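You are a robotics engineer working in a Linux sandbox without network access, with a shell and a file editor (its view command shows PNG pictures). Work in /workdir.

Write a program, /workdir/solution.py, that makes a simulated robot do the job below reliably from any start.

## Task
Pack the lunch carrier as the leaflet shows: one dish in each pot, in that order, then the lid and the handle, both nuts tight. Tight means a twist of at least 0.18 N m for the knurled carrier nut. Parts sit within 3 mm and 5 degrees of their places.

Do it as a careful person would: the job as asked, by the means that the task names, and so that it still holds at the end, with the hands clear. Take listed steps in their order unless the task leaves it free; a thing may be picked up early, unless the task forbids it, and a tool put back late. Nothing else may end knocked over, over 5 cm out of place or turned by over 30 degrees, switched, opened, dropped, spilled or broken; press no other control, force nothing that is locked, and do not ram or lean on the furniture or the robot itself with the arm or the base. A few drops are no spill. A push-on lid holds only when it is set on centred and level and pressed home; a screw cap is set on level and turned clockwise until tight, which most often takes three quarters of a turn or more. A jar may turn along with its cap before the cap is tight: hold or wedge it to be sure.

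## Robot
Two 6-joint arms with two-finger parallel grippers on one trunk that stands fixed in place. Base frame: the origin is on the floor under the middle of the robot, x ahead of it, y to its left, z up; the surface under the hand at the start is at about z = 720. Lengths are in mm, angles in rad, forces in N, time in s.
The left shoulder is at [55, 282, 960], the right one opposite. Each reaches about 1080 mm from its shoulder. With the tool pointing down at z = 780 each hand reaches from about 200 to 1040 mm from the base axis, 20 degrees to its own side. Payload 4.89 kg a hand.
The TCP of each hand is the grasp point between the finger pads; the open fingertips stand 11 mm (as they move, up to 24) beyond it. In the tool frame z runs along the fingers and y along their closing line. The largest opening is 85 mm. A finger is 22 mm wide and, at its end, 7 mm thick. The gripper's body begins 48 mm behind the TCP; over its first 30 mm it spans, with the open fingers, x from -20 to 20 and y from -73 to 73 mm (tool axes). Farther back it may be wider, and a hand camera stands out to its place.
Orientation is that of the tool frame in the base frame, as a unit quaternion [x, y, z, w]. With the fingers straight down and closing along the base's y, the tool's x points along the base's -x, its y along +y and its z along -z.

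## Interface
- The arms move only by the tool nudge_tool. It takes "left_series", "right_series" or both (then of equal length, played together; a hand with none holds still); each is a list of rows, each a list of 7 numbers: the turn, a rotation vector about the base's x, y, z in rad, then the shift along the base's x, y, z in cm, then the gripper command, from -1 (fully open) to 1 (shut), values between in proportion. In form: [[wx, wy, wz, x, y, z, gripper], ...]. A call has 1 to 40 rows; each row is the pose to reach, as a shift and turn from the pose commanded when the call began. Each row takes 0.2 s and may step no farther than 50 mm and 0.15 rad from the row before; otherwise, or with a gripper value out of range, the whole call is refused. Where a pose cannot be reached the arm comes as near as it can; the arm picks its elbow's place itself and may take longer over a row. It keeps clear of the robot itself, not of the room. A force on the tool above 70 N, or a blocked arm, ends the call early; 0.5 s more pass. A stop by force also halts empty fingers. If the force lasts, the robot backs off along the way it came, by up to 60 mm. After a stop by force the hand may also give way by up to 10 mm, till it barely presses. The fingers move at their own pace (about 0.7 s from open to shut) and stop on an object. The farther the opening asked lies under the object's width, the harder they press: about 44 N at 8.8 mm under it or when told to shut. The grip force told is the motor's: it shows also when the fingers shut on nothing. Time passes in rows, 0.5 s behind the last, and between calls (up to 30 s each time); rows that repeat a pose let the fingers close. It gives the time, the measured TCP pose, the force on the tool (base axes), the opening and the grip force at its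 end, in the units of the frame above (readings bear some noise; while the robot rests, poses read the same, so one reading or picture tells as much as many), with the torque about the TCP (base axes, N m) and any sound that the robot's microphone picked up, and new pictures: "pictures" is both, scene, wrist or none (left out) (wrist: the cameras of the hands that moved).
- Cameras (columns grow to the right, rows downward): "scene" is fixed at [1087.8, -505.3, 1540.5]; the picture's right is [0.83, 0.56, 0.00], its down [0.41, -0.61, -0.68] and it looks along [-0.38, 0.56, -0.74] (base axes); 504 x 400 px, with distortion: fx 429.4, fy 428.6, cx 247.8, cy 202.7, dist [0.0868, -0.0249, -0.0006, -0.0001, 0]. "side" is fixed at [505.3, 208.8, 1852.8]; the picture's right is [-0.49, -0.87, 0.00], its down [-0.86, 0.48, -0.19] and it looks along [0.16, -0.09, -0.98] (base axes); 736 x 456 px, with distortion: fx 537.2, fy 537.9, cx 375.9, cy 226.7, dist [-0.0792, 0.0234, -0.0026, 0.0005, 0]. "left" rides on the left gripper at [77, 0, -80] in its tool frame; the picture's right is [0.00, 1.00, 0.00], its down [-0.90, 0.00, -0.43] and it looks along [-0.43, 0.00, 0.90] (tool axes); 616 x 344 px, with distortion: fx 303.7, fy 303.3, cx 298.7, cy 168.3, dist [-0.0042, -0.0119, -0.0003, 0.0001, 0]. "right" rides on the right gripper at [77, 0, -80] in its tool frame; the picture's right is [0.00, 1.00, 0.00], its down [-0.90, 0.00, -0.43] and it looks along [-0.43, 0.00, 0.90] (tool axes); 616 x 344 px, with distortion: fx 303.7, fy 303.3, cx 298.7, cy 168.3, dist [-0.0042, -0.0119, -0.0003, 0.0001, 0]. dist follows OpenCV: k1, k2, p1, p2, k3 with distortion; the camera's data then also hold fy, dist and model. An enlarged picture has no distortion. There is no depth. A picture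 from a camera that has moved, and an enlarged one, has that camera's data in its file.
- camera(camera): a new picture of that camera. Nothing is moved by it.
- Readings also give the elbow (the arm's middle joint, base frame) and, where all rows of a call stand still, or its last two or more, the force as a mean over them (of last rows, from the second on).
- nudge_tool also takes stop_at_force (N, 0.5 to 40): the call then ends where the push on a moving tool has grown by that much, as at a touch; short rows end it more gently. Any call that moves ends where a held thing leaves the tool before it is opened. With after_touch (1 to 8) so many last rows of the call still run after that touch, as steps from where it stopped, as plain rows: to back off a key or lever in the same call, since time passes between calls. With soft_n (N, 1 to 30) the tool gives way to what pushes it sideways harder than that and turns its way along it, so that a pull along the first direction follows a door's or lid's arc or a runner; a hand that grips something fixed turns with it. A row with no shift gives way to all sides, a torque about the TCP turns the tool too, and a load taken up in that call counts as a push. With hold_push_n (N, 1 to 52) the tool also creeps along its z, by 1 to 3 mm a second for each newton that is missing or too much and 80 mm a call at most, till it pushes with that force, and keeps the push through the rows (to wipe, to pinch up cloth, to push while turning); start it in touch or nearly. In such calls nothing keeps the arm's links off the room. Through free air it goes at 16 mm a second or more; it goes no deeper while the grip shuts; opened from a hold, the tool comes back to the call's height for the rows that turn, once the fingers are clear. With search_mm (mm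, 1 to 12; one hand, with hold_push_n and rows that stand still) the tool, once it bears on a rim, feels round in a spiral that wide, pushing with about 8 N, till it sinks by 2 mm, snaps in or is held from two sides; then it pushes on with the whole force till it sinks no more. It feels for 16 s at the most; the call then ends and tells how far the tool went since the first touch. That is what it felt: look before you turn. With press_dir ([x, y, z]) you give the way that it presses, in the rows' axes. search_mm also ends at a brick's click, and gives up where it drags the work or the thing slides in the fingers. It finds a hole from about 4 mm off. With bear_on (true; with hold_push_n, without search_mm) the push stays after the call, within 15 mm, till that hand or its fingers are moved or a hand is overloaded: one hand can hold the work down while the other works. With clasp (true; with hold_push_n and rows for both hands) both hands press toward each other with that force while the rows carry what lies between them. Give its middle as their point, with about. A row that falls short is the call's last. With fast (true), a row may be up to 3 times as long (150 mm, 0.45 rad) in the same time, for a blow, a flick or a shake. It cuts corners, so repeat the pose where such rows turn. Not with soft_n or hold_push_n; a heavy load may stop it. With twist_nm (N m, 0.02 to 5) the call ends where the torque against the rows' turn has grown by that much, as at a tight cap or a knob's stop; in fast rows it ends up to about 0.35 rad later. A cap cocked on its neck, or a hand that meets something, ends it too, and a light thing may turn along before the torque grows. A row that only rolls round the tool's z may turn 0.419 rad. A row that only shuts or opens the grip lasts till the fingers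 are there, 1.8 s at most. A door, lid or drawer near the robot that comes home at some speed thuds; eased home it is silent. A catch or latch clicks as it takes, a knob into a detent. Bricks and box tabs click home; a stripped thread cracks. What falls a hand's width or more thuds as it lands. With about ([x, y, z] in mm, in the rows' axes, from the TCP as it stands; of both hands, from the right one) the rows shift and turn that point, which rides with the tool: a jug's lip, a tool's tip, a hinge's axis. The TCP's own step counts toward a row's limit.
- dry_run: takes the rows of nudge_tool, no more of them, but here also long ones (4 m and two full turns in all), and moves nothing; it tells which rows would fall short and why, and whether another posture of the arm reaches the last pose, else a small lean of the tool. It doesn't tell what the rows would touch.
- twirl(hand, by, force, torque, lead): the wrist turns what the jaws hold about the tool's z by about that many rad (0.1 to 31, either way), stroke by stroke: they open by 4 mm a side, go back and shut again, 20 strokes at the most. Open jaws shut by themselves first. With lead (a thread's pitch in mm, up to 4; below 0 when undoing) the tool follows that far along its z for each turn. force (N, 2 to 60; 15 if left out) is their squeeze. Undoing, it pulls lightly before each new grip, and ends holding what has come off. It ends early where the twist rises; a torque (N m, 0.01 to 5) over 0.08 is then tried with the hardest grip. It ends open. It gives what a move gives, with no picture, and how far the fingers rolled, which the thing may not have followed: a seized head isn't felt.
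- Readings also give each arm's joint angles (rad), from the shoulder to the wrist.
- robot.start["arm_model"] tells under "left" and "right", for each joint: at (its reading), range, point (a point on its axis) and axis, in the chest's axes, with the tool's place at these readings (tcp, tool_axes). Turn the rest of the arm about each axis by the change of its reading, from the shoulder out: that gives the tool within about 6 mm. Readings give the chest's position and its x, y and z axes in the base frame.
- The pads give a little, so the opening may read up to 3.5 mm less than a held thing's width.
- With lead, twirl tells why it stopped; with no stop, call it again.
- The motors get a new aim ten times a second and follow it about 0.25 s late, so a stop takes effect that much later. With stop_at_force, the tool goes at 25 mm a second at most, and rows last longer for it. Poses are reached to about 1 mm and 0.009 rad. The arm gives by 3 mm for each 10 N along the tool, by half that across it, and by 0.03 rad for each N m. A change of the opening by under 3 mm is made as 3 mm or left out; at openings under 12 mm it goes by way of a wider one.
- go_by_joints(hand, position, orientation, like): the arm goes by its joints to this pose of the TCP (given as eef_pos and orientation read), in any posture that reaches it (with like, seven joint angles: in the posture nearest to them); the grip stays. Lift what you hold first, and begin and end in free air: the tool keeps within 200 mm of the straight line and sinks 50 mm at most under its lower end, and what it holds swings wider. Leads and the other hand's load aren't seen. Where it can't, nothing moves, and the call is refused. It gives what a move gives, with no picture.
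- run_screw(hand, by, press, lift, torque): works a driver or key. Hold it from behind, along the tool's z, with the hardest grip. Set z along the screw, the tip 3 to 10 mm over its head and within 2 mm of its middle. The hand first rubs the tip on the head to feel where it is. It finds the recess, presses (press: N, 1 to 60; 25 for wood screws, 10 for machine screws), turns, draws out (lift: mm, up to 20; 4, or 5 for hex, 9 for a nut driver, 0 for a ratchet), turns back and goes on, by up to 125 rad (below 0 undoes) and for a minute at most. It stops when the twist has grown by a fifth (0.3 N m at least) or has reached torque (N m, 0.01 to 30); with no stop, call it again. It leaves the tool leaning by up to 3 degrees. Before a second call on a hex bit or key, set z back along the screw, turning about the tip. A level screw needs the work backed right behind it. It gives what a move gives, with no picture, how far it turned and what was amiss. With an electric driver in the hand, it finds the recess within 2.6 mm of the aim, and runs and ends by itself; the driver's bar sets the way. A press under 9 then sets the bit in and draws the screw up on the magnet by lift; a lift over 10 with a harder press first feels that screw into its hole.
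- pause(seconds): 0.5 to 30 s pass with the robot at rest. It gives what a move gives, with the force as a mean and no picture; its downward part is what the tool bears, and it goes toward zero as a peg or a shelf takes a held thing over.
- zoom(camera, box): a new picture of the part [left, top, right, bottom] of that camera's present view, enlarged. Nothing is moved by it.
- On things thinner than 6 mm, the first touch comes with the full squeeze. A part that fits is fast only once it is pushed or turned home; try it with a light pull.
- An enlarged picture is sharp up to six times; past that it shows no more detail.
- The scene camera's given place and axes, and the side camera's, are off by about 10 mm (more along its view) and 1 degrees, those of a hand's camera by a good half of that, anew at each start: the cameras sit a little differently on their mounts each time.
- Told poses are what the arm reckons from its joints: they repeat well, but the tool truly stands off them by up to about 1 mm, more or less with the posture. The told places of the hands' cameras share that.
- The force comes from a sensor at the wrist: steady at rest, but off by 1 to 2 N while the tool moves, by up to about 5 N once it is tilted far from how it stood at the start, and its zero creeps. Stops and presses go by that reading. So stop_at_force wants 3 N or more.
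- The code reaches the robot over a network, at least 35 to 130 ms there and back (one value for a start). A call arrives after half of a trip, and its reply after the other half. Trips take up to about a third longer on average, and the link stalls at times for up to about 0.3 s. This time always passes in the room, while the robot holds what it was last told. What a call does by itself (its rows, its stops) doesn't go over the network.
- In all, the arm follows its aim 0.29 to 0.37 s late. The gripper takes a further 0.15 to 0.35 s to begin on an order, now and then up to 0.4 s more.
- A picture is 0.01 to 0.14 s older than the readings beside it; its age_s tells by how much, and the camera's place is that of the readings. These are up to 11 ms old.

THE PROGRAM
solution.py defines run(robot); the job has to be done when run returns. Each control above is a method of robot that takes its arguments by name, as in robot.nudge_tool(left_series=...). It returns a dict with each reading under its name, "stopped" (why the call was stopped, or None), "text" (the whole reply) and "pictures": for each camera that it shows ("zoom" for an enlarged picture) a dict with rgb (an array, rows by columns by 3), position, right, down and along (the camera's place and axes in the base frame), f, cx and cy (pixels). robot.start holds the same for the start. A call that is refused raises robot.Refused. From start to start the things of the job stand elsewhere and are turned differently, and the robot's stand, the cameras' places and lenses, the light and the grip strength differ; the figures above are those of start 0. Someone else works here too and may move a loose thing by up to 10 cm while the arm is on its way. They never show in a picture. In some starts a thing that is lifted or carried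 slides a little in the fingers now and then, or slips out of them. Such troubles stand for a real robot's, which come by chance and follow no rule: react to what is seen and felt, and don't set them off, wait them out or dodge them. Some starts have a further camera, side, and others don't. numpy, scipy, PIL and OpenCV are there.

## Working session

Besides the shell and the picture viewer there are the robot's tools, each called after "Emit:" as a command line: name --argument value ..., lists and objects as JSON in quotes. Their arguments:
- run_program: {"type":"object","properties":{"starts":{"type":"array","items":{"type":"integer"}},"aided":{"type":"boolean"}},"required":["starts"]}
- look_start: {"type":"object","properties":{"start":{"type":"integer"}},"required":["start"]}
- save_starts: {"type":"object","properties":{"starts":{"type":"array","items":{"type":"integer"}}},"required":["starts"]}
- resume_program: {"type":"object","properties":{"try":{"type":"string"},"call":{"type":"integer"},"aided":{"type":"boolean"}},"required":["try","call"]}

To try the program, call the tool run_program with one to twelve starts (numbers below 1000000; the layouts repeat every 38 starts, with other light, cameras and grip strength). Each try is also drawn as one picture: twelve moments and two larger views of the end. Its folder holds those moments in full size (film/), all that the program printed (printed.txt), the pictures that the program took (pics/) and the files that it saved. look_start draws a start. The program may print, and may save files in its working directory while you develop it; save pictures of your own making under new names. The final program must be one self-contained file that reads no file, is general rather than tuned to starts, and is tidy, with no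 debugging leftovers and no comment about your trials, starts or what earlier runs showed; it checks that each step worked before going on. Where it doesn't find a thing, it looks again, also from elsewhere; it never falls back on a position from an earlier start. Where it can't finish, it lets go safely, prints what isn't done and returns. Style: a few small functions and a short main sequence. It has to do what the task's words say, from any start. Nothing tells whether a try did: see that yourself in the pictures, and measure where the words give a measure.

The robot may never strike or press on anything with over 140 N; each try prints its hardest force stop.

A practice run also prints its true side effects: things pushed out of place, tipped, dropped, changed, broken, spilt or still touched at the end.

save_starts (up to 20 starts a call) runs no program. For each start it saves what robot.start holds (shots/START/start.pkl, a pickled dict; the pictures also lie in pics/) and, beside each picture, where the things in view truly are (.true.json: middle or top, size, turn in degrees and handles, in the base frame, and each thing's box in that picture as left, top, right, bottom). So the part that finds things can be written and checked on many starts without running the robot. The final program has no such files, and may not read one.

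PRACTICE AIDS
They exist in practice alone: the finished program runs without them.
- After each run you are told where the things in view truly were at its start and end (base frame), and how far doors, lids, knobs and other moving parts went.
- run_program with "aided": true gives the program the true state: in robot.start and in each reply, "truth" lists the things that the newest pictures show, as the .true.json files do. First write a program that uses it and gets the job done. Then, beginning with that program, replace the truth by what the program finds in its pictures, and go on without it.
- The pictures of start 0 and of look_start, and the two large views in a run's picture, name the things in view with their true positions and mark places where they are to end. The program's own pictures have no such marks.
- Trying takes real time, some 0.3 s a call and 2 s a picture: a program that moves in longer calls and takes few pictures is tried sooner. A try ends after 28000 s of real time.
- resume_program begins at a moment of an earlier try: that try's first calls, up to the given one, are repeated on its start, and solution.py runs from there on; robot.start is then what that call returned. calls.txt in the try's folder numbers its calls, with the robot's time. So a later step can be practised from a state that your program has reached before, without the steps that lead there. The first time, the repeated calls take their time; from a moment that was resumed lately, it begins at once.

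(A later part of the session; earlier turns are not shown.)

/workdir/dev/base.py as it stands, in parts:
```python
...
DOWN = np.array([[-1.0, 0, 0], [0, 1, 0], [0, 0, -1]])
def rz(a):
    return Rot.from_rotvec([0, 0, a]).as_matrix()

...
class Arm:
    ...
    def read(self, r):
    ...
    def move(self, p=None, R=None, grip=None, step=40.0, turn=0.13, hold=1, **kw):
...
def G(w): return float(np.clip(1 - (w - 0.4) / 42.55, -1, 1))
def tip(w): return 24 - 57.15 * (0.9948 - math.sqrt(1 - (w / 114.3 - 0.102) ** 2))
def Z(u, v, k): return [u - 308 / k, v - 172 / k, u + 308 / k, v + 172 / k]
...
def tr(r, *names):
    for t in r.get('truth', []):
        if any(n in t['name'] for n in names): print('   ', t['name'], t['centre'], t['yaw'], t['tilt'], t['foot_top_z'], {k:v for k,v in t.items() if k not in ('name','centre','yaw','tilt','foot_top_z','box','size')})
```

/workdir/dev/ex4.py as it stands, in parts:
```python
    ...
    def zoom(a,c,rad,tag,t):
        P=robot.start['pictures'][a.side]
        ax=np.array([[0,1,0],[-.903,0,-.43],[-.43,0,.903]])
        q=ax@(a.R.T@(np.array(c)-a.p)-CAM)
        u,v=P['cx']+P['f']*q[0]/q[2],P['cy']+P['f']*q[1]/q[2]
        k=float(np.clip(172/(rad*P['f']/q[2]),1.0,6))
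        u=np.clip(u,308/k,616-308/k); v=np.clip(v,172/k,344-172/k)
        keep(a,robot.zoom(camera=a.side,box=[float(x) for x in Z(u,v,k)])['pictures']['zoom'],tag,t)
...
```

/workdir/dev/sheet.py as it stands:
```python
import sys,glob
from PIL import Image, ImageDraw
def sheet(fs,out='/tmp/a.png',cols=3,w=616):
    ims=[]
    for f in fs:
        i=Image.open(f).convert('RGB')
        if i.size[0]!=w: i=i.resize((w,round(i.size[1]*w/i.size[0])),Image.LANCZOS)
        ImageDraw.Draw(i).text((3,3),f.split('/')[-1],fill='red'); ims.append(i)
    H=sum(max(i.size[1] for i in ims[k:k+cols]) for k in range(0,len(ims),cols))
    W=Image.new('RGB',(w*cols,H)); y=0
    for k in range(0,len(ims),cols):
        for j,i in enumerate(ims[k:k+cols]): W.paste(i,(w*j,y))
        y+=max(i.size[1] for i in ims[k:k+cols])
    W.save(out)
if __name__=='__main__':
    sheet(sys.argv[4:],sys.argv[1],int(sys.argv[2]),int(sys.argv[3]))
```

View /tmp/s.png

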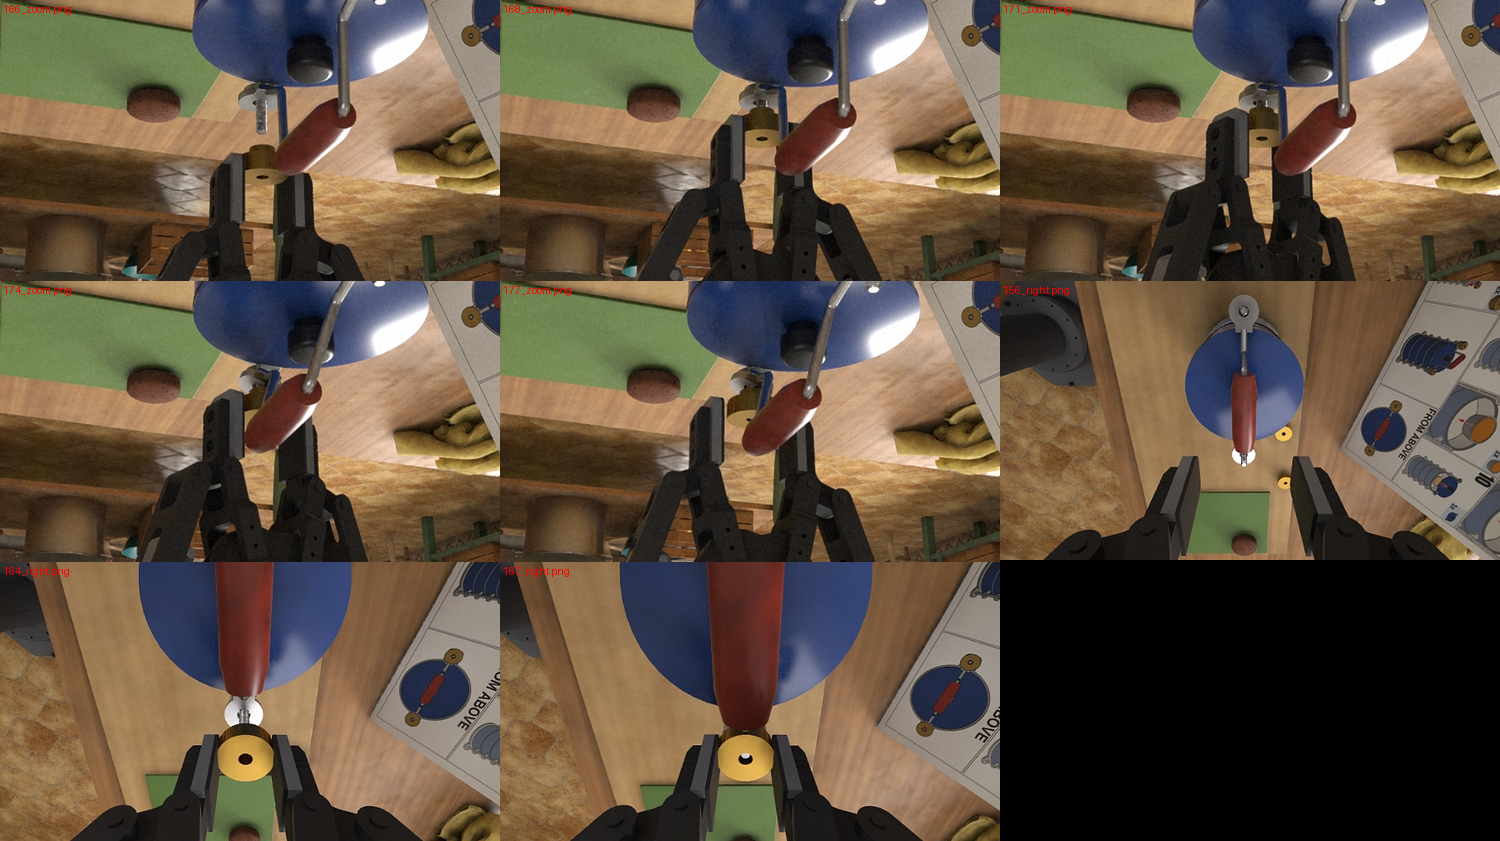

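```bash
cd /workdir && cat > dev/ex7.py <<'EOF'
def run(robot):
    L, A = Arm(robot,'left'), Arm(robot,'right'); A.grip=G(25)
    fy=math.radians(-88); F=np.array([749,70,0.]); e=np.array([math.cos(fy),math.sin(fy),0])
    def sh(tag):
        r=A.last; print(tag,'t',r['clock'],A.p,'yaw %.1f'%math.degrees(math.atan2(-A.R[1,0],-A.R[0,0])),'F',A.F,'M',A.M,'w',A.width,A.gf,(r['stopped'] or '')[:90],[l for l in r['text'].split('\n') if not l.startswith(('left_','right_','chest','clock','right joints','stopped'))])
    def watch(): tr(robot.zoom(camera='left',box=Z(299,168,3)),'nut','frame','handle')
    rod=F+68*e; z=920.0; h=0.7; pitch=1.0; stops=0
    for k in range(34):
        A.move(grip=G(35),hold=0); A.move([*rod[:2],z],rz(fy+h)@DOWN,turn=0.4,hold=0); sh('back')
        A.move(grip=G(25),hold=1)
        z-=pitch*2*h/6.283
        A.move([*rod[:2],z],rz(fy-h)@DOWN,turn=0.14,twist_nm=0.12,hold=0); sh('turn%d'%k)
        if k%6==5: watch()
        if A.last['stopped']: break
    watch()
    for tq in (0.15,0.2,0.25,0.3,0.4,0.5):
        A.move(grip=G(35),hold=0); A.move([*rod[:2],z],rz(fy+h)@DOWN,turn=0.4,hold=0); sh('back')
        A.move(grip=1,hold=3); sh('shut')
        A.move([*rod[:2],z],rz(fy-0.2)@DOWN,turn=0.03,twist_nm=tq,hold=2); sh('tight%.2f'%tq); watch()
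EOF
cat dev/base.py dev/ex7.py > solution.py
```

```text
(no output)
```

Emit:
resume_program --try "008_start0" --call 133 --aided true

```text
start 0: the program ran to its end; ended at 657 s after 164 calls; force stops 0; side effects: carrier nut0 is still touched; picture: runs/009_start0/film.png
truly, at the start (base frame, mm): lunch carrier frame middle [749.0, 70.0, 816.0], turned -88.0 degrees; carrier pot middle [783.0, 250.0, 749.0], turned -148.0 degrees; thick corn cake middle [707.0, -240.0, 744.0], turned 49.0 degrees; carrier pot middle [620.0, 240.0, 749.0], turned -88.0 degrees; pork patty middle [765.0, -319.0, 745.0], turned -88.0 degrees; carrier pot middle [822.0, 459.0, 749.0], turned -49.0 degrees; green sauce tub middle [603.0, -225.0, 744.0], turned 177.0 degrees; carrier pot middle [579.0, 438.0, 749.0], turned 82.0 degrees; little caramel flan middle [597.0, -304.0, 742.0], turned -23.0 degrees; carrier lid middle [634.0, -99.0, 744.0], turned -88.0 degrees; carrier handle middle [614.0, 65.0, 760.0], turned -88.0 degrees; knurled carrier nut middle [819.0, -49.0, 738.0], turned -160.0 degrees; knurled carrier nut middle [833.0, -151.0, 738.0], turned -48.0 degrees; green serving mat middle [713.0, -276.0, 732.0], turned -88.0 degrees; lunch board middle [699.0, 68.0, 725.0], turned -88.0 degrees
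truly, at the end (base frame, mm): lunch carrier frame middle [785.0, 65.0, 816.0], turned -138.0 degrees; carrier pot middle [786.0, 65.0, 755.0], turned -138.0 degrees; carrier pot middle [786.0, 66.0, 789.0], turned -139.0 degrees; pork patty middle [765.0, -320.0, 745.0], turned -87.0 degrees; carrier pot middle [786.0, 65.0, 823.0], turned -139.0 degrees; carrier pot middle [786.0, 66.0, 857.0], turned 41.0 degrees; little caramel flan middle [785.0, 65.0, 854.0], turned -27.0 degrees; carrier lid middle [784.0, 63.0, 895.0], turned -138.0 degrees; carrier handle middle [782.0, 60.0, 919.0], turned -138.0 degrees; knurled carrier nut middle [734.0, 19.0, 890.0], turned -56.0 degrees; knurled carrier nut middle [833.0, -151.0, 738.0], turned -48.0 degrees; lunch board middle [699.0, 68.0, 725.0], turned -88.0 degrees; green serving mat middle [713.0, -276.0, 732.0], turned -88.0 degrees; lunch carrier leaflet middle [1070.0, 93.0, 853.0], turned -104.0 degrees
 [875.0, 961.0] {}
    knurled carrier nut [752.0, 0.0, 890.0] 98.0 0 [882.0, 898.0] {}
    knurled carrier nut [833.0, -150.0, 738.0] -48.0 0 [730.0, 746.0] {}
back t 600.1 [751.4   1.8 913.1] yaw -47.9 F [-0.1  0.7  0.5] M [-0.12 -0.02  0.01] w 35.4 0.1  []
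shut t 602.0 [751.3   1.6 913.2] yaw -47.9 F [-0.6 -0.5  0.6] M [-0.16  0.06  0.05] w 26.9 43.9  []
tight0.25 t 612.4 [751.5   1.8 913.1] yaw -99.4 F [-0.6  0.3  0.5] M [-0.06 -0.12  0.09] w 26.9 43.4  []
    lunch carrier frame [751.0, 68.0, 816.0] -89.0 0 [730.0, 902.0] {}
    carrier handle [752.0, 63.0, 918.0] -88.0 9 [875.0, 961.0] {}
    knurled carrier nut [752.0, 0.0, 890.0] 46.0 0 [882.0, 898.0] {}
    knurled carrier nut [833.0, -150.0, 738.0] -48.0 0 [730.0, 746.0] {}
back t 615.2 [751.5   1.8 913. ] yaw -47.6 F [0.1 0.2 0.4] M [-0.03  0.01  0.03] w 34.7 0.1  []
shut t 617.2 [751.4   1.6 913.1] yaw -47.6 F [-0.5 -0.8  0.4] M [-0.08  0.04  0.02] w 26.9 44.0  []
tight0.30 t 628.6 [751.7   1.9 912.9] yaw -99.2 F [-0.2 -0.1  0.4] M [ 0.01 -0.05  0.16] w 25.8 43.6  []
    lunch carrier frame [751.0, 68.0, 816.0] -89.0 0 [730.0, 902.0] {}
    carrier handle [752.0, 62.0, 918.0] -89.0 10 [875.0, 962.0] {}
    knurled carrier nut [752.0, 0.0, 890.0] 5.0 0 [882.0, 898.0] {}
    knurled carrier nut [833.0, -150.0, 738.0] -48.0 0 [730.0, 746.0] {}
back t 631.4 [751.6   2.  912.9] yaw -47.9 F [0.5 0.6 0.5] M [-0.1   0.06  0.02] w 35.4 0.0  []
shut t 633.3 [751.4   1.7 912.9] yaw -47.8 F [0.6 1.2 1.1] M [-0.19  0.08  0.03] w 26.9 44.0  []
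tight0.40 t 644.0 [751.    3.2 912.9] yaw -98.8 F [-0.7  3.5  0.2] M [0.03 0.03 0.28] w 26.9 44.0  []
    lunch carrier frame [793.0, 56.0, 816.0] -127.0 0 [730.0, 903.0] {}
    carrier handle [791.0, 50.0, 919.0] -127.0 10 [875.0, 963.0] {}
    knurled carrier nut [752.0, 1.0, 890.0] -44.0 0 [882.0, 898.0] {}
    knurled carrier nut [833.0, -151.0, 738.0] -48.0 0 [730.0, 746.0] {}
back t 647.3 [752.    1.  913.4] yaw -47.8 F [ 0.8 -4.   1.2] M [ 0.17  0.   -0.1 ] w 34.3 0.0  []
shut t 649.5 [751.3   1.6 913.2] yaw -47.8 F [ 1.  -1.7  0.8] M [-0.04 -0.04  0.01] w 0.0 35.1  []
tight0.50 t 656.6 [7.515e+02 8.000e-01 9.132e+02] yaw -99.3 F [-1.  -2.9  0.7] M [-0.17  0.01  0.06] w 0.0 35.4  []
    lunch carrier frame [785.0, 65.0, 816.0] -138.0 0 [730.0, 903.0] {}
    carrier handle [782.0, 60.0, 919.0] -138.0 10 [875.0, 963.0] {}
    knurled carrier nut [734.0, 19.0, 890.0] -56.0 0 [882.0, 898.0] {}
    knurled carrier nut [833.0, -151.0, 738.0] -48.0 0 [730.0, 746.0] {}
```

```bash
cd /workdir && grep -v "^back" runs/009_start0/printed.txt | grep -v 833 | cut -c1-190; ls runs/009_start0/pics | grep png; rm -f /tmp/s.png; python3 dev/sheet.py /tmp/s.png 3 500 runs/009_start0/pics/*zoom*.png
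```

```text
turn0 t 325.1 [751.    1.7 919.5] yaw -128.0 F [-0.4  0.8 -0.3] M [-0.15  0.03  0.03] w 26.9 16.3  []
turn1 t 332.4 [750.9   2.  919.6] yaw -127.9 F [-0.5  0.5  0.2] M [-0.08 -0.05  0.01] w 25.8 21.5  []
turn2 t 339.9 [751.   2. 919.] yaw -128.0 F [ 0.2  0.7 -0.1] M [-0.1   0.04  0.03] w 26.9 16.1  []
turn3 t 347.1 [751.    1.6 918.9] yaw -128.0 F [-0.8  0.4  0.1] M [-0.17 -0.05  0.04] w 26.9 21.4  []
turn4 t 355.2 [750.9   1.7 919. ] yaw -128.0 F [0.4 0.4 2.8] M [-0.06 -0.01  0.03] w 25.8 16.4  []
turn5 t 362.4 [751.5   1.9 918.5] yaw -128.0 F [0.6 0.9 0.1] M [-0.16  0.06  0.02] w 26.9 16.0  []
    lunch carrier frame [750.0, 69.0, 816.0] -88.0 0 [730.0, 902.0] {}
    carrier handle [750.0, 68.0, 910.0] -89.0 0 [880.0, 941.0] {}
    knurled carrier nut [752.0, 1.0, 896.0] 77.0 0 [888.0, 904.0] {}
turn6 t 370.4 [751.5   1.9 918.4] yaw -128.0 F [0.3 0.1 0.8] M [-0.04  0.    0.03] w 26.9 21.0  []
turn7 t 378.2 [751.6   2.  918.4] yaw -128.0 F [0.1 0.4 0. ] M [-0.08 -0.01  0.02] w 25.8 16.3  []
turn8 t 385.9 [751.6   2.  917.7] yaw -128.0 F [-0.1  0.8  0.6] M [-0.14 -0.05  0.06] w 26.9 16.6  []
turn9 t 394.0 [751.7   2.  917.6] yaw -128.0 F [0.3 0.1 0.2] M [-0.05  0.02  0.03] w 26.9 16.4  []
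turn10 t 401.4 [752.    1.9 917.5] yaw -127.9 F [-0.1  0.6  0.3] M [-0.1  -0.03  0.02] w 25.8 16.7  []
turn11 t 408.6 [751.6   1.9 917.5] yaw -128.2 F [0.8 0.  0.6] M [-0.05  0.06  0.04] w 26.9 17.1  []
    lunch carrier frame [750.0, 68.0, 816.0] -88.0 0 [730.0, 902.0] {}
    carrier handle [750.0, 68.0, 910.0] -89.0 0 [880.0, 941.0] {}
    knurled carrier nut [752.0, 0.0, 895.0] -44.0 0 [887.0, 903.0] {}
turn12 t 416.2 [751.7   1.8 917.4] yaw -128.0 F [0.7 0.3 0.5] M [-0.09  0.08  0.02] w 26.9 16.1  []
turn13 t 423.8 [751.8   1.9 917.2] yaw -128.0 F [0.5 0.1 0.1] M [-0.03  0.04  0.05] w 25.8 16.1  []
turn14 t 431.6 [751.8   1.8 917.1] yaw -128.0 F [-0.1  0.5  0.9] M [-0.09 -0.05  0.02] w 26.9 16.8  []
turn15 t 439.1 [751.9   1.9 916.4] yaw -127.9 F [ 0.  -0.3  0.1] M [ 0.04 -0.03  0.02] w 26.9 16.2  []
turn16 t 446.5 [751.9   1.9 916.4] yaw -127.9 F [0.2 0.2 1.1] M [-0.05 -0.01  0.03] w 25.8 21.6  []
turn17 t 454.5 [751.9   1.9 916.4] yaw -128.0 F [ 0.5  0.9 -0.1] M [-0.14  0.05  0.02] w 26.9 17.0  []
    lunch carrier frame [750.0, 68.0, 816.0] -88.0 0 [730.0, 902.0] {}
    carrier handle [751.0, 68.0, 910.0] -88.0 0 [880.0, 941.0] {}
    knurled carrier nut [753.0, 0.0, 894.0] -165.0 0 [886.0, 902.0] {}
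turn18 t 462.3 [751.9   1.8 916.3] yaw -127.9 F [0.8 0.  0.6] M [-0.05  0.06  0.03] w 26.9 16.9  []
turn19 t 469.9 [751.7   1.9 915.8] yaw -127.8 F [0.7 0.5 0.2] M [-0.09  0.08  0.03] w 25.8 21.4  []
turn20 t 477.2 [751.8   1.9 915.7] yaw -127.9 F [0.9 0.5 1. ] M [-0.1   0.1   0.04] w 26.9 21.1  []
turn21 t 484.6 [751.7   1.7 915.8] yaw -127.9 F [0.4 0.6 3.6] M [-0.09 -0.02  0.04] w 26.9 16.5  []
turn22 t 491.9 [751.8   1.6 915.1] yaw -128.0 F [0.  0.7 0.2] M [-0.13 -0.01  0.03] w 26.5 21.2  []
turn23 t 499.2 [751.7   1.5 915.1] yaw -128.0 F [ 1.8 -2.   0.8] M [-0.09  0.    0.05] w 26.9 16.9  []
    lunch carrier frame [750.0, 68.0, 816.0] -88.0 0 [730.0, 903.0] {}
    carrier handle [751.0, 68.0, 910.0] -88.0 0 [880.0, 941.0] {}
    knurled carrier nut [752.0, 0.0, 892.0] 75.0 0 [884.0, 900.0] {}
turn24 t 506.8 [751.9   1.7 915. ] yaw -128.0 F [0.5 1.  0.8] M [-0.17  0.04  0.03] w 26.9 16.7  []
turn25 t 514.2 [751.9   1.7 914.8] yaw -128.0 F [ 1.8 -2.4  0.7] M [-0.06  0.02  0.06] w 26.5 16.4  []
turn26 t 523.4 [751.9   1.8 914.7] yaw -127.7 F [-0.3  0.   0.2] M [ 0.   -0.08  0.05] w 26.9 16.5  []
turn27 t 531.9 [751.7   1.6 914.3] yaw -127.8 F [0.4 0.2 0.6] M [-0.02 -0.02  0.07] w 26.9 16.7  []
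turn28 t 540.1 [752.    1.5 913.7] yaw -128.0 F [ 2.1 -2.6  0.3] M [0.   0.03 0.06] w 25.8 16.7  []
turn29 t 548.2 [751.9   1.3 913.6] yaw -127.8 F [1.  0.  0.7] M [-0.04  0.08  0.05] w 26.9 16.5  []
    lunch carrier frame [751.0, 68.0, 816.0] -89.0 0 [730.0, 902.0] {}
    carrier handle [752.0, 64.0, 917.0] -88.0 7 [876.0, 957.0] {}
    knurled carrier nut [752.0, 0.0, 891.0] -45.0 0 [883.0, 899.0] {}
turn30 t 558.5 [751.8   2.  913.2] yaw -127.9 F [0.8 0.6 0.5] M [-0.11  0.01 -0.02] w 26.5 19.9  []
turn31 t 566.0 [751.5   1.6 913.2] yaw -97.4 F [ 0.7 -0.4  0.7] M [-0.04  0.09 -0.04] w 26.9 20.9 stopped in row 7 (right hand): the torque grew by the amount asked; the commanded pose is  [
    lunch carrier frame [751.0, 68.0, 816.0] -89.0 0 [730.0, 902.0] {}
    carrier handle [751.0, 63.0, 917.0] -88.0 8 [876.0, 959.0] {}
    knurled carrier nut [752.0, 0.0, 891.0] -165.0 0 [883.0, 899.0] {}
shut t 571.1 [751.5   1.4 913.3] yaw -47.9 F [ 0.2 -1.1  0.6] M [-0.07  0.04  0.01] w 26.9 44.2  []
tight0.15 t 580.3 [751.4   1.6 913.2] yaw -94.2 F [0.5 0.3 1. ] M [-0.05  0.04  0.02] w 26.9 43.7 stopped in row 28 (right hand): the torque grew by the amount asked; the commanded pose is [
    lunch carrier frame [751.0, 68.0, 816.0] -89.0 0 [730.0, 902.0] {}
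    carrier handle [751.0, 63.0, 918.0] -88.0 9 [875.0, 960.0] {}
    knurled carrier nut [752.0, 0.0, 890.0] 149.0 0 [882.0, 898.0] {}
shut t 585.5 [751.3   1.6 913.3] yaw -47.6 F [-0.1 -0.5  0.5] M [-0.1   0.08  0.03] w 26.5 44.1  []
tight0.20 t 597.2 [751.5   1.7 913.1] yaw -99.1 F [-0.1 -0.3  0.3] M [ 0.04 -0.03  0.12] w 26.5 43.2  []
    lunch carrier frame [751.0, 68.0, 816.0] -89.0 0 [730.0, 902.0] {}
    carrier handle [751.0, 63.0, 918.0] -88.0 9 [875.0, 961.0] {}
    knurled carrier nut [752.0, 0.0, 890.0] 98.0 0 [882.0, 898.0] {}
shut t 602.0 [751.3   1.6 913.2] yaw -47.9 F [-0.6 -0.5  0.6] M [-0.16  0.06  0.05] w 26.9 43.9  []
tight0.25 t 612.4 [751.5   1.8 913.1] yaw -99.4 F [-0.6  0.3  0.5] M [-0.06 -0.12  0.09] w 26.9 43.4  []
    lunch carrier frame [751.0, 68.0, 816.0] -89.0 0 [730.0, 902.0] {}
    carrier handle [752.0, 63.0, 918.0] -88.0 9 [875.0, 961.0] {}
    knurled carrier nut [752.0, 0.0, 890.0] 46.0 0 [882.0, 898.0] {}
shut t 617.2 [751.4   1.6 913.1] yaw -47.6 F [-0.5 -0.8  0.4] M [-0.08  0.04  0.02] w 26.9 44.0  []
tight0.30 t 628.6 [751.7   1.9 912.9] yaw -99.2 F [-0.2 -0.1  0.4] M [ 0.01 -0.05  0.16] w 25.8 43.6  []
    lunch carrier frame [751.0, 68.0, 816.0] -89.0 0 [730.0, 902.0] {}
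    carrier handle [752.0, 62.0, 918.0] -89.0 10 [875.0, 962.0] {}
    knurled carrier nut [752.0, 0.0, 890.0] 5.0 0 [882.0, 898.0] {}
shut t 633.3 [751.4   1.7 912.9] yaw -47.8 F [0.6 1.2 1.1] M [-0.19  0.08  0.03] w 26.9 44.0  []
tight0.40 t 644.0 [751.    3.2 912.9] yaw -98.8 F [-0.7  3.5  0.2] M [0.03 0.03 0.28] w 26.9 44.0  []
    lunch carrier frame [793.0, 56.0, 816.0] -127.0 0 [730.0, 903.0] {}
    carrier handle [791.0, 50.0, 919.0] -127.0 10 [875.0, 963.0] {}
    knurled carrier nut [752.0, 1.0, 890.0] -44.0 0 [882.0, 898.0] {}
shut t 649.5 [751.3   1.6 913.2] yaw -47.8 F [ 1.  -1.7  0.8] M [-0.04 -0.04  0.01] w 0.0 35.1  []
tight0.50 t 656.6 [7.515e+02 8.000e-01 9.132e+02] yaw -99.3 F [-1.  -2.9  0.7] M [-0.17  0.01  0.06] w 0.0 35.4  []
    lunch carrier frame [785.0, 65.0, 816.0] -138.0 0 [730.0, 903.0] {}
    carrier handle [782.0, 60.0, 919.0] -138.0 10 [875.0, 963.0] {}
    knurled carrier nut [734.0, 19.0, 890.0] -56.0 0 [882.0, 898.0] {}
170_zoom.png
197_zoom.png
225_zoom.png
252_zoom.png
278_zoom.png
305_zoom.png
315_zoom.png
320_zoom.png
326_zoom.png
331_zoom.png
336_zoom.png
342_zoom.png
347_zoom.png
```

View /tmp/s.png

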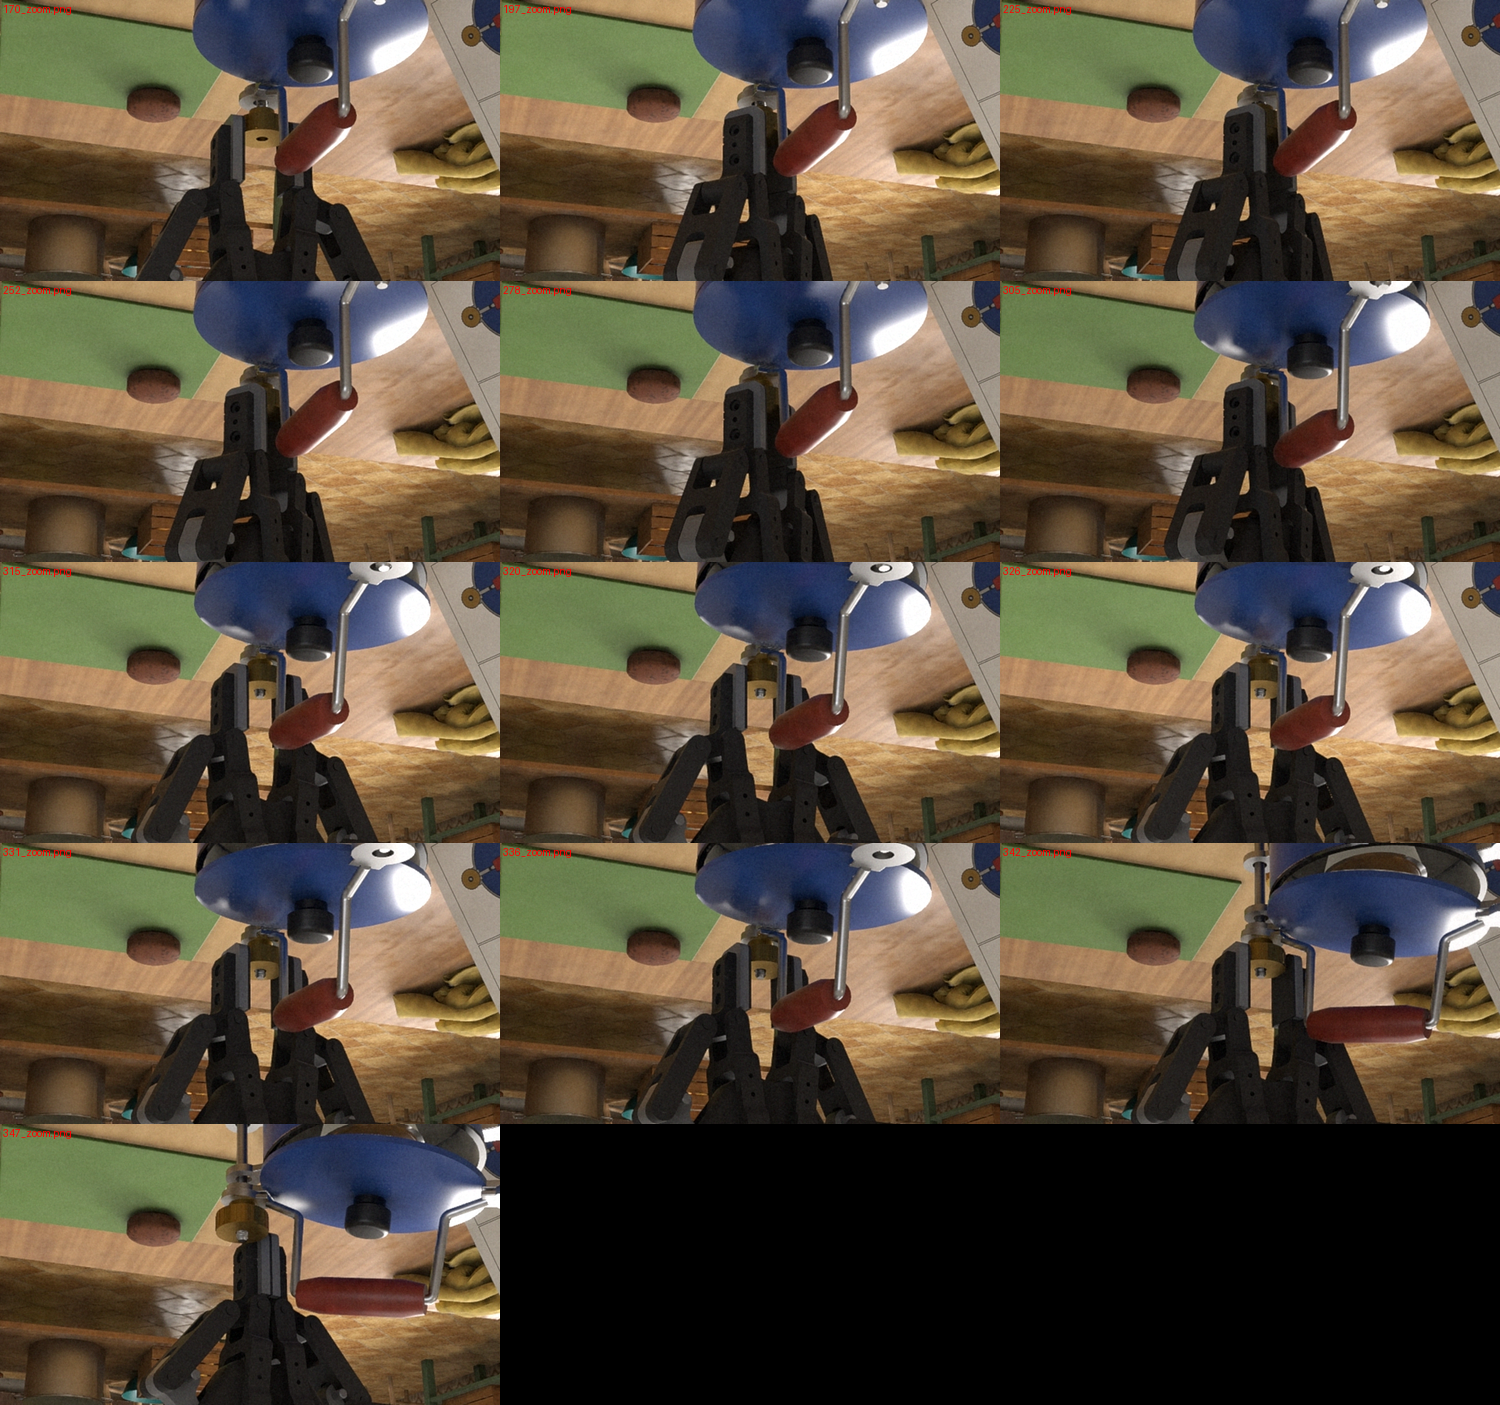

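```bash
cd /workdir && cat > dev/ex8.py <<'EOF'
def run(robot):
    L, A = Arm(robot,'left'), Arm(robot,'right'); A.grip=G(25)
    fy=math.radians(-88); F=np.array([749.5,69,0.]); e=np.array([math.cos(fy),math.sin(fy),0])
    def sh(tag):
        r=A.last; print(tag,'t',r['clock'],A.p,'yaw %.1f'%math.degrees(math.atan2(-A.R[1,0],-A.R[0,0])),'F',A.F,'M',A.M,'w',A.width,A.gf,(r['stopped'] or '')[:70],[l for l in r['text'].split('\n') if not l.startswith(('left_','right_','chest','clock','right joints','stopped'))])
    def watch(): tr(robot.zoom(camera='left',box=Z(299,168,2)),'nut','frame','handle','lid')
    h=0.6
    def strokes(n):
        for k in range(0,n,4):
            rows=[]; z=0
            for j in range(min(4,n-k)):
                rows+=[[0,0,0,0,0,z,G(34)]]+[[0,0,0.4*i,0,0,z,G(34)] for i in(1,2,3)]+[[0,0,1.2,0,0,z,G(25)]]
                z-=0.0191
                rows+=[[0,0,0.4*i,0,0,z,G(25)] for i in(2,1,0,0)]
            A.read(robot.nudge_tool(right_series=rows)); A.cp[2]+=z*10; sh('strokes')
    def curve(rod,z,n,limit,step=0.15):
        for k in range(n):
            A.move(grip=G(34),hold=0); A.move([*rod[:2],z],rz(fy+h)@DOWN,turn=0.4,hold=0); A.read(robot.pause(seconds=1)); m0=A.M[2]
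            A.move(grip=1,hold=1); out=[]
            for a in np.arange(step,1.21,step):
                A.move([*rod[:2],z],rz(fy+h-a)@DOWN,turn=0.08,hold=4); out.append(round(A.M[2],2))
                if A.M[2]>limit: break
            print('curve zero',m0,out,A.last['clock']); watch()
            if out[-1]>limit: return
    def visit(rod,z):
        A.move(grip=G(36),hold=0); A.move([*A.cp[:2],975],rz(fy)@DOWN); A.move([*rod[:2],975]); A.move([*rod[:2],z],stop_at_force=4); sh('visit')
    r1,r2=F+68*e,F-68*e
    A.move(grip=G(34),hold=0); A.move(R=rz(fy-h)@DOWN,turn=0.4)
    strokes(24); watch()
    for k in range(6): A.read(robot.pause(seconds=0.5 if k<3 else 2)); sh('noise')
    A.move(grip=G(36),hold=0); A.move([*A.cp[:2],975],rz(fy)@DOWN)
    L.move([450,340,1050],DOWN)
    c=[833,-150.5]
    A.move([*c,975],rz(fy)@DOWN,grip=G(45)); A.move([*c,790]); A.move([*c,737+tip(27)],stop_at_force=4); A.move(grip=G(25),hold=5); sh('nut')
    A.move([*c,985]); A.move([*r2[:2],985]); A.move([*r2[:2],945],pictures='wrist'); tr(A.last,'nut','frame'); sh('hover')
    A.move([*r2[:2],917],stop_at_force=4,step=1,pictures='wrist'); sh('down'); tr(A.last,'nut','frame')
    def watch(): tr(robot.camera(camera='scene'),'nut','frame','handle','lid')
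    A.move(grip=G(34),hold=0); A.move([*r2[:2],919.5],rz(fy-h)@DOWN,turn=0.4)
    strokes(24); watch()
    curve(r2,914,12,0.13)
    visit(r1,914); curve(r1,914,12,0.24)
    visit(r2,914); curve(r2,914,4,0.24,0.06)
    visit(r1,914); curve(r1,914,1,0.5,0.06)
    A.move(grip=G(36),hold=0); A.move([*A.cp[:2],1000],pictures='both')
EOF
cat dev/base.py dev/ex8.py > solution.py
```

```text
(no output)
```

Emit:
resume_program --try "008_start0" --call 133 --aided true

```text
start 0: the program ran to its end; ended at 906 s after 260 calls; force stops 0; side effects: none; picture: runs/010_start0/film.png
truly, at the start (base frame, mm): lunch carrier frame middle [749.0, 70.0, 816.0], turned -88.0 degrees; carrier pot middle [783.0, 250.0, 749.0], turned -148.0 degrees; thick corn cake middle [707.0, -240.0, 744.0], turned 49.0 degrees; carrier pot middle [620.0, 240.0, 749.0], turned -88.0 degrees; pork patty middle [765.0, -319.0, 745.0], turned -88.0 degrees; carrier pot middle [822.0, 459.0, 749.0], turned -49.0 degrees; green sauce tub middle [603.0, -225.0, 744.0], turned 177.0 degrees; carrier pot middle [579.0, 438.0, 749.0], turned 82.0 degrees; little caramel flan middle [597.0, -304.0, 742.0], turned -23.0 degrees; carrier lid middle [634.0, -99.0, 744.0], turned -88.0 degrees; carrier handle middle [614.0, 65.0, 760.0], turned -88.0 degrees; knurled carrier nut middle [819.0, -49.0, 738.0], turned -160.0 degrees; knurled carrier nut middle [833.0, -151.0, 738.0], turned -48.0 degrees; green serving mat middle [713.0, -276.0, 732.0], turned -88.0 degrees; lunch board middle [699.0, 68.0, 725.0], turned -88.0 degrees
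truly, at the end (base frame, mm): lunch carrier frame middle [751.0, 100.0, 816.0], turned -82.0 degrees; carrier pot middle [751.0, 100.0, 755.0], turned -82.0 degrees; carrier pot middle [751.0, 101.0, 789.0], turned -82.0 degrees; pork patty middle [765.0, -320.0, 745.0], turned -87.0 degrees; carrier pot middle [751.0, 100.0, 823.0], turned -83.0 degrees; carrier pot middle [751.0, 100.0, 857.0], turned 97.0 degrees; carrier lid middle [752.0, 99.0, 886.0], turned -82.0 degrees; carrier handle middle [751.0, 99.0, 910.0], turned -82.0 degrees; knurled carrier nut middle [760.0, 33.0, 893.0], turned -31.0 degrees; knurled carrier nut middle [742.0, 168.0, 894.0], turned 19.0 degrees; lunch board middle [699.0, 68.0, 725.0], turned -88.0 degrees; lunch carrier leaflet middle [1070.0, 93.0, 853.0], turned -104.0 degrees; green serving mat middle [713.0, -277.0, 732.0], turned -88.0 degrees
.01), np.float64(0.01), np.float64(0.02), np.float64(-0.02), np.float64(0.0), np.float64(0.0)] 791.6
    lunch carrier frame [749.0, 98.0, 816.0] -86.0 0 [730.0, 902.0] {}
    carrier lid [749.0, 98.0, 886.0] -86.0 0 [872.0, 900.0] {}
    carrier handle [748.0, 97.0, 910.0] -87.0 0 [880.0, 941.0] {}
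    knurled carrier nut [753.0, 30.0, 893.0] -37.0 0 [885.0, 901.0] {}
    knurled carrier nut [745.0, 166.0, 894.0] 21.0 0 [886.0, 902.0] {}
curve zero -0.01 [np.float64(0.0), np.float64(0.01), np.float64(0.01), np.float64(-0.02), np.float64(0.02), np.float64(0.01), np.float64(0.01), np.float64(0.0)] 813.9
    lunch carrier frame [749.0, 98.0, 816.0] -86.0 0 [730.0, 902.0] {}
    carrier lid [749.0, 98.0, 886.0] -86.0 0 [872.0, 900.0] {}
    carrier handle [748.0, 97.0, 910.0] -87.0 0 [880.0, 941.0] {}
    knurled carrier nut [753.0, 30.0, 893.0] -37.0 0 [885.0, 901.0] {}
    knurled carrier nut [745.0, 166.0, 894.0] 21.0 0 [886.0, 902.0] {}
visit t 822.4 [746.9 136.6 914.2] yaw -87.9 F [-0.6  1.   0.5] M [-0.17 -0.08  0.03] w 36.0 0.0  []
curve zero 0.02 [np.float64(-0.15), np.float64(-0.03), np.float64(-0.02), np.float64(-0.04), np.float64(-0.01), np.float64(0.03), np.float64(0.02), np.float64(0.04), np.float64(0.06), np.float64(0.06), np.float64(0.12), np.float64(0.12), np.float64(0.16), np.float64(0.25)] 853.1
    lunch carrier frame [755.0, 94.0, 816.0] -80.0 0 [730.0, 903.0] {}
    carrier lid [756.0, 93.0, 886.0] -79.0 0 [872.0, 900.0] {}
    carrier handle [753.0, 92.0, 911.0] -80.0 4 [879.0, 942.0] {}
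    knurled carrier nut [767.0, 27.0, 893.0] -29.0 0 [885.0, 901.0] {}
    knurled carrier nut [743.0, 161.0, 894.0] 34.0 0 [886.0, 902.0] {}
visit t 862.2 [752.    1.4 913.9] yaw -87.6 F [0.  0.3 1.3] M [-0.06  0.    0.03] w 36.0 0.1  []
curve zero -0.06 [np.float64(0.01), np.float64(0.02), np.float64(0.02), np.float64(0.01), np.float64(0.04), np.float64(0.02), np.float64(0.02), np.float64(-0.02), np.float64(0.02), np.float64(0.01), np.float64(-0.01), np.float64(-0.01), np.float64(-0.01), np.float64(0.0), np.float64(0.01), np.float64(0.01), np.float64(0.01), np.float64(0.01), np.float64(0.01), np.float64(0.0)] 903.1
    lunch carrier frame [751.0, 100.0, 816.0] -82.0 0 [730.0, 902.0] {}
    carrier lid [752.0, 99.0, 886.0] -82.0 0 [872.0, 900.0] {}
    carrier handle [751.0, 99.0, 910.0] -82.0 0 [880.0, 941.0] {}
    knurled carrier nut [760.0, 33.0, 893.0] -31.0 0 [885.0, 901.0] {}
    knurled carrier nut [742.0, 168.0, 894.0] 19.0 0 [886.0, 902.0] {}
```

Emit:
save_starts --starts '[38,76,57,95]'

```text
shots/38: start.pkl, pics/000_scene.true.json, pics/000_right.true.json, pics/000_left.true.json, pics/000_side.true.json
shots/76: start.pkl, pics/000_scene.true.json, pics/000_right.true.json, pics/000_left.true.json, pics/000_side.true.json
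shots/57: start.pkl, pics/000_scene.true.json, pics/000_right.true.json, pics/000_left.true.json, pics/000_side.true.json
shots/95: start.pkl, pics/000_scene.true.json, pics/000_right.true.json, pics/000_left.true.json, pics/000_side.true.json
```

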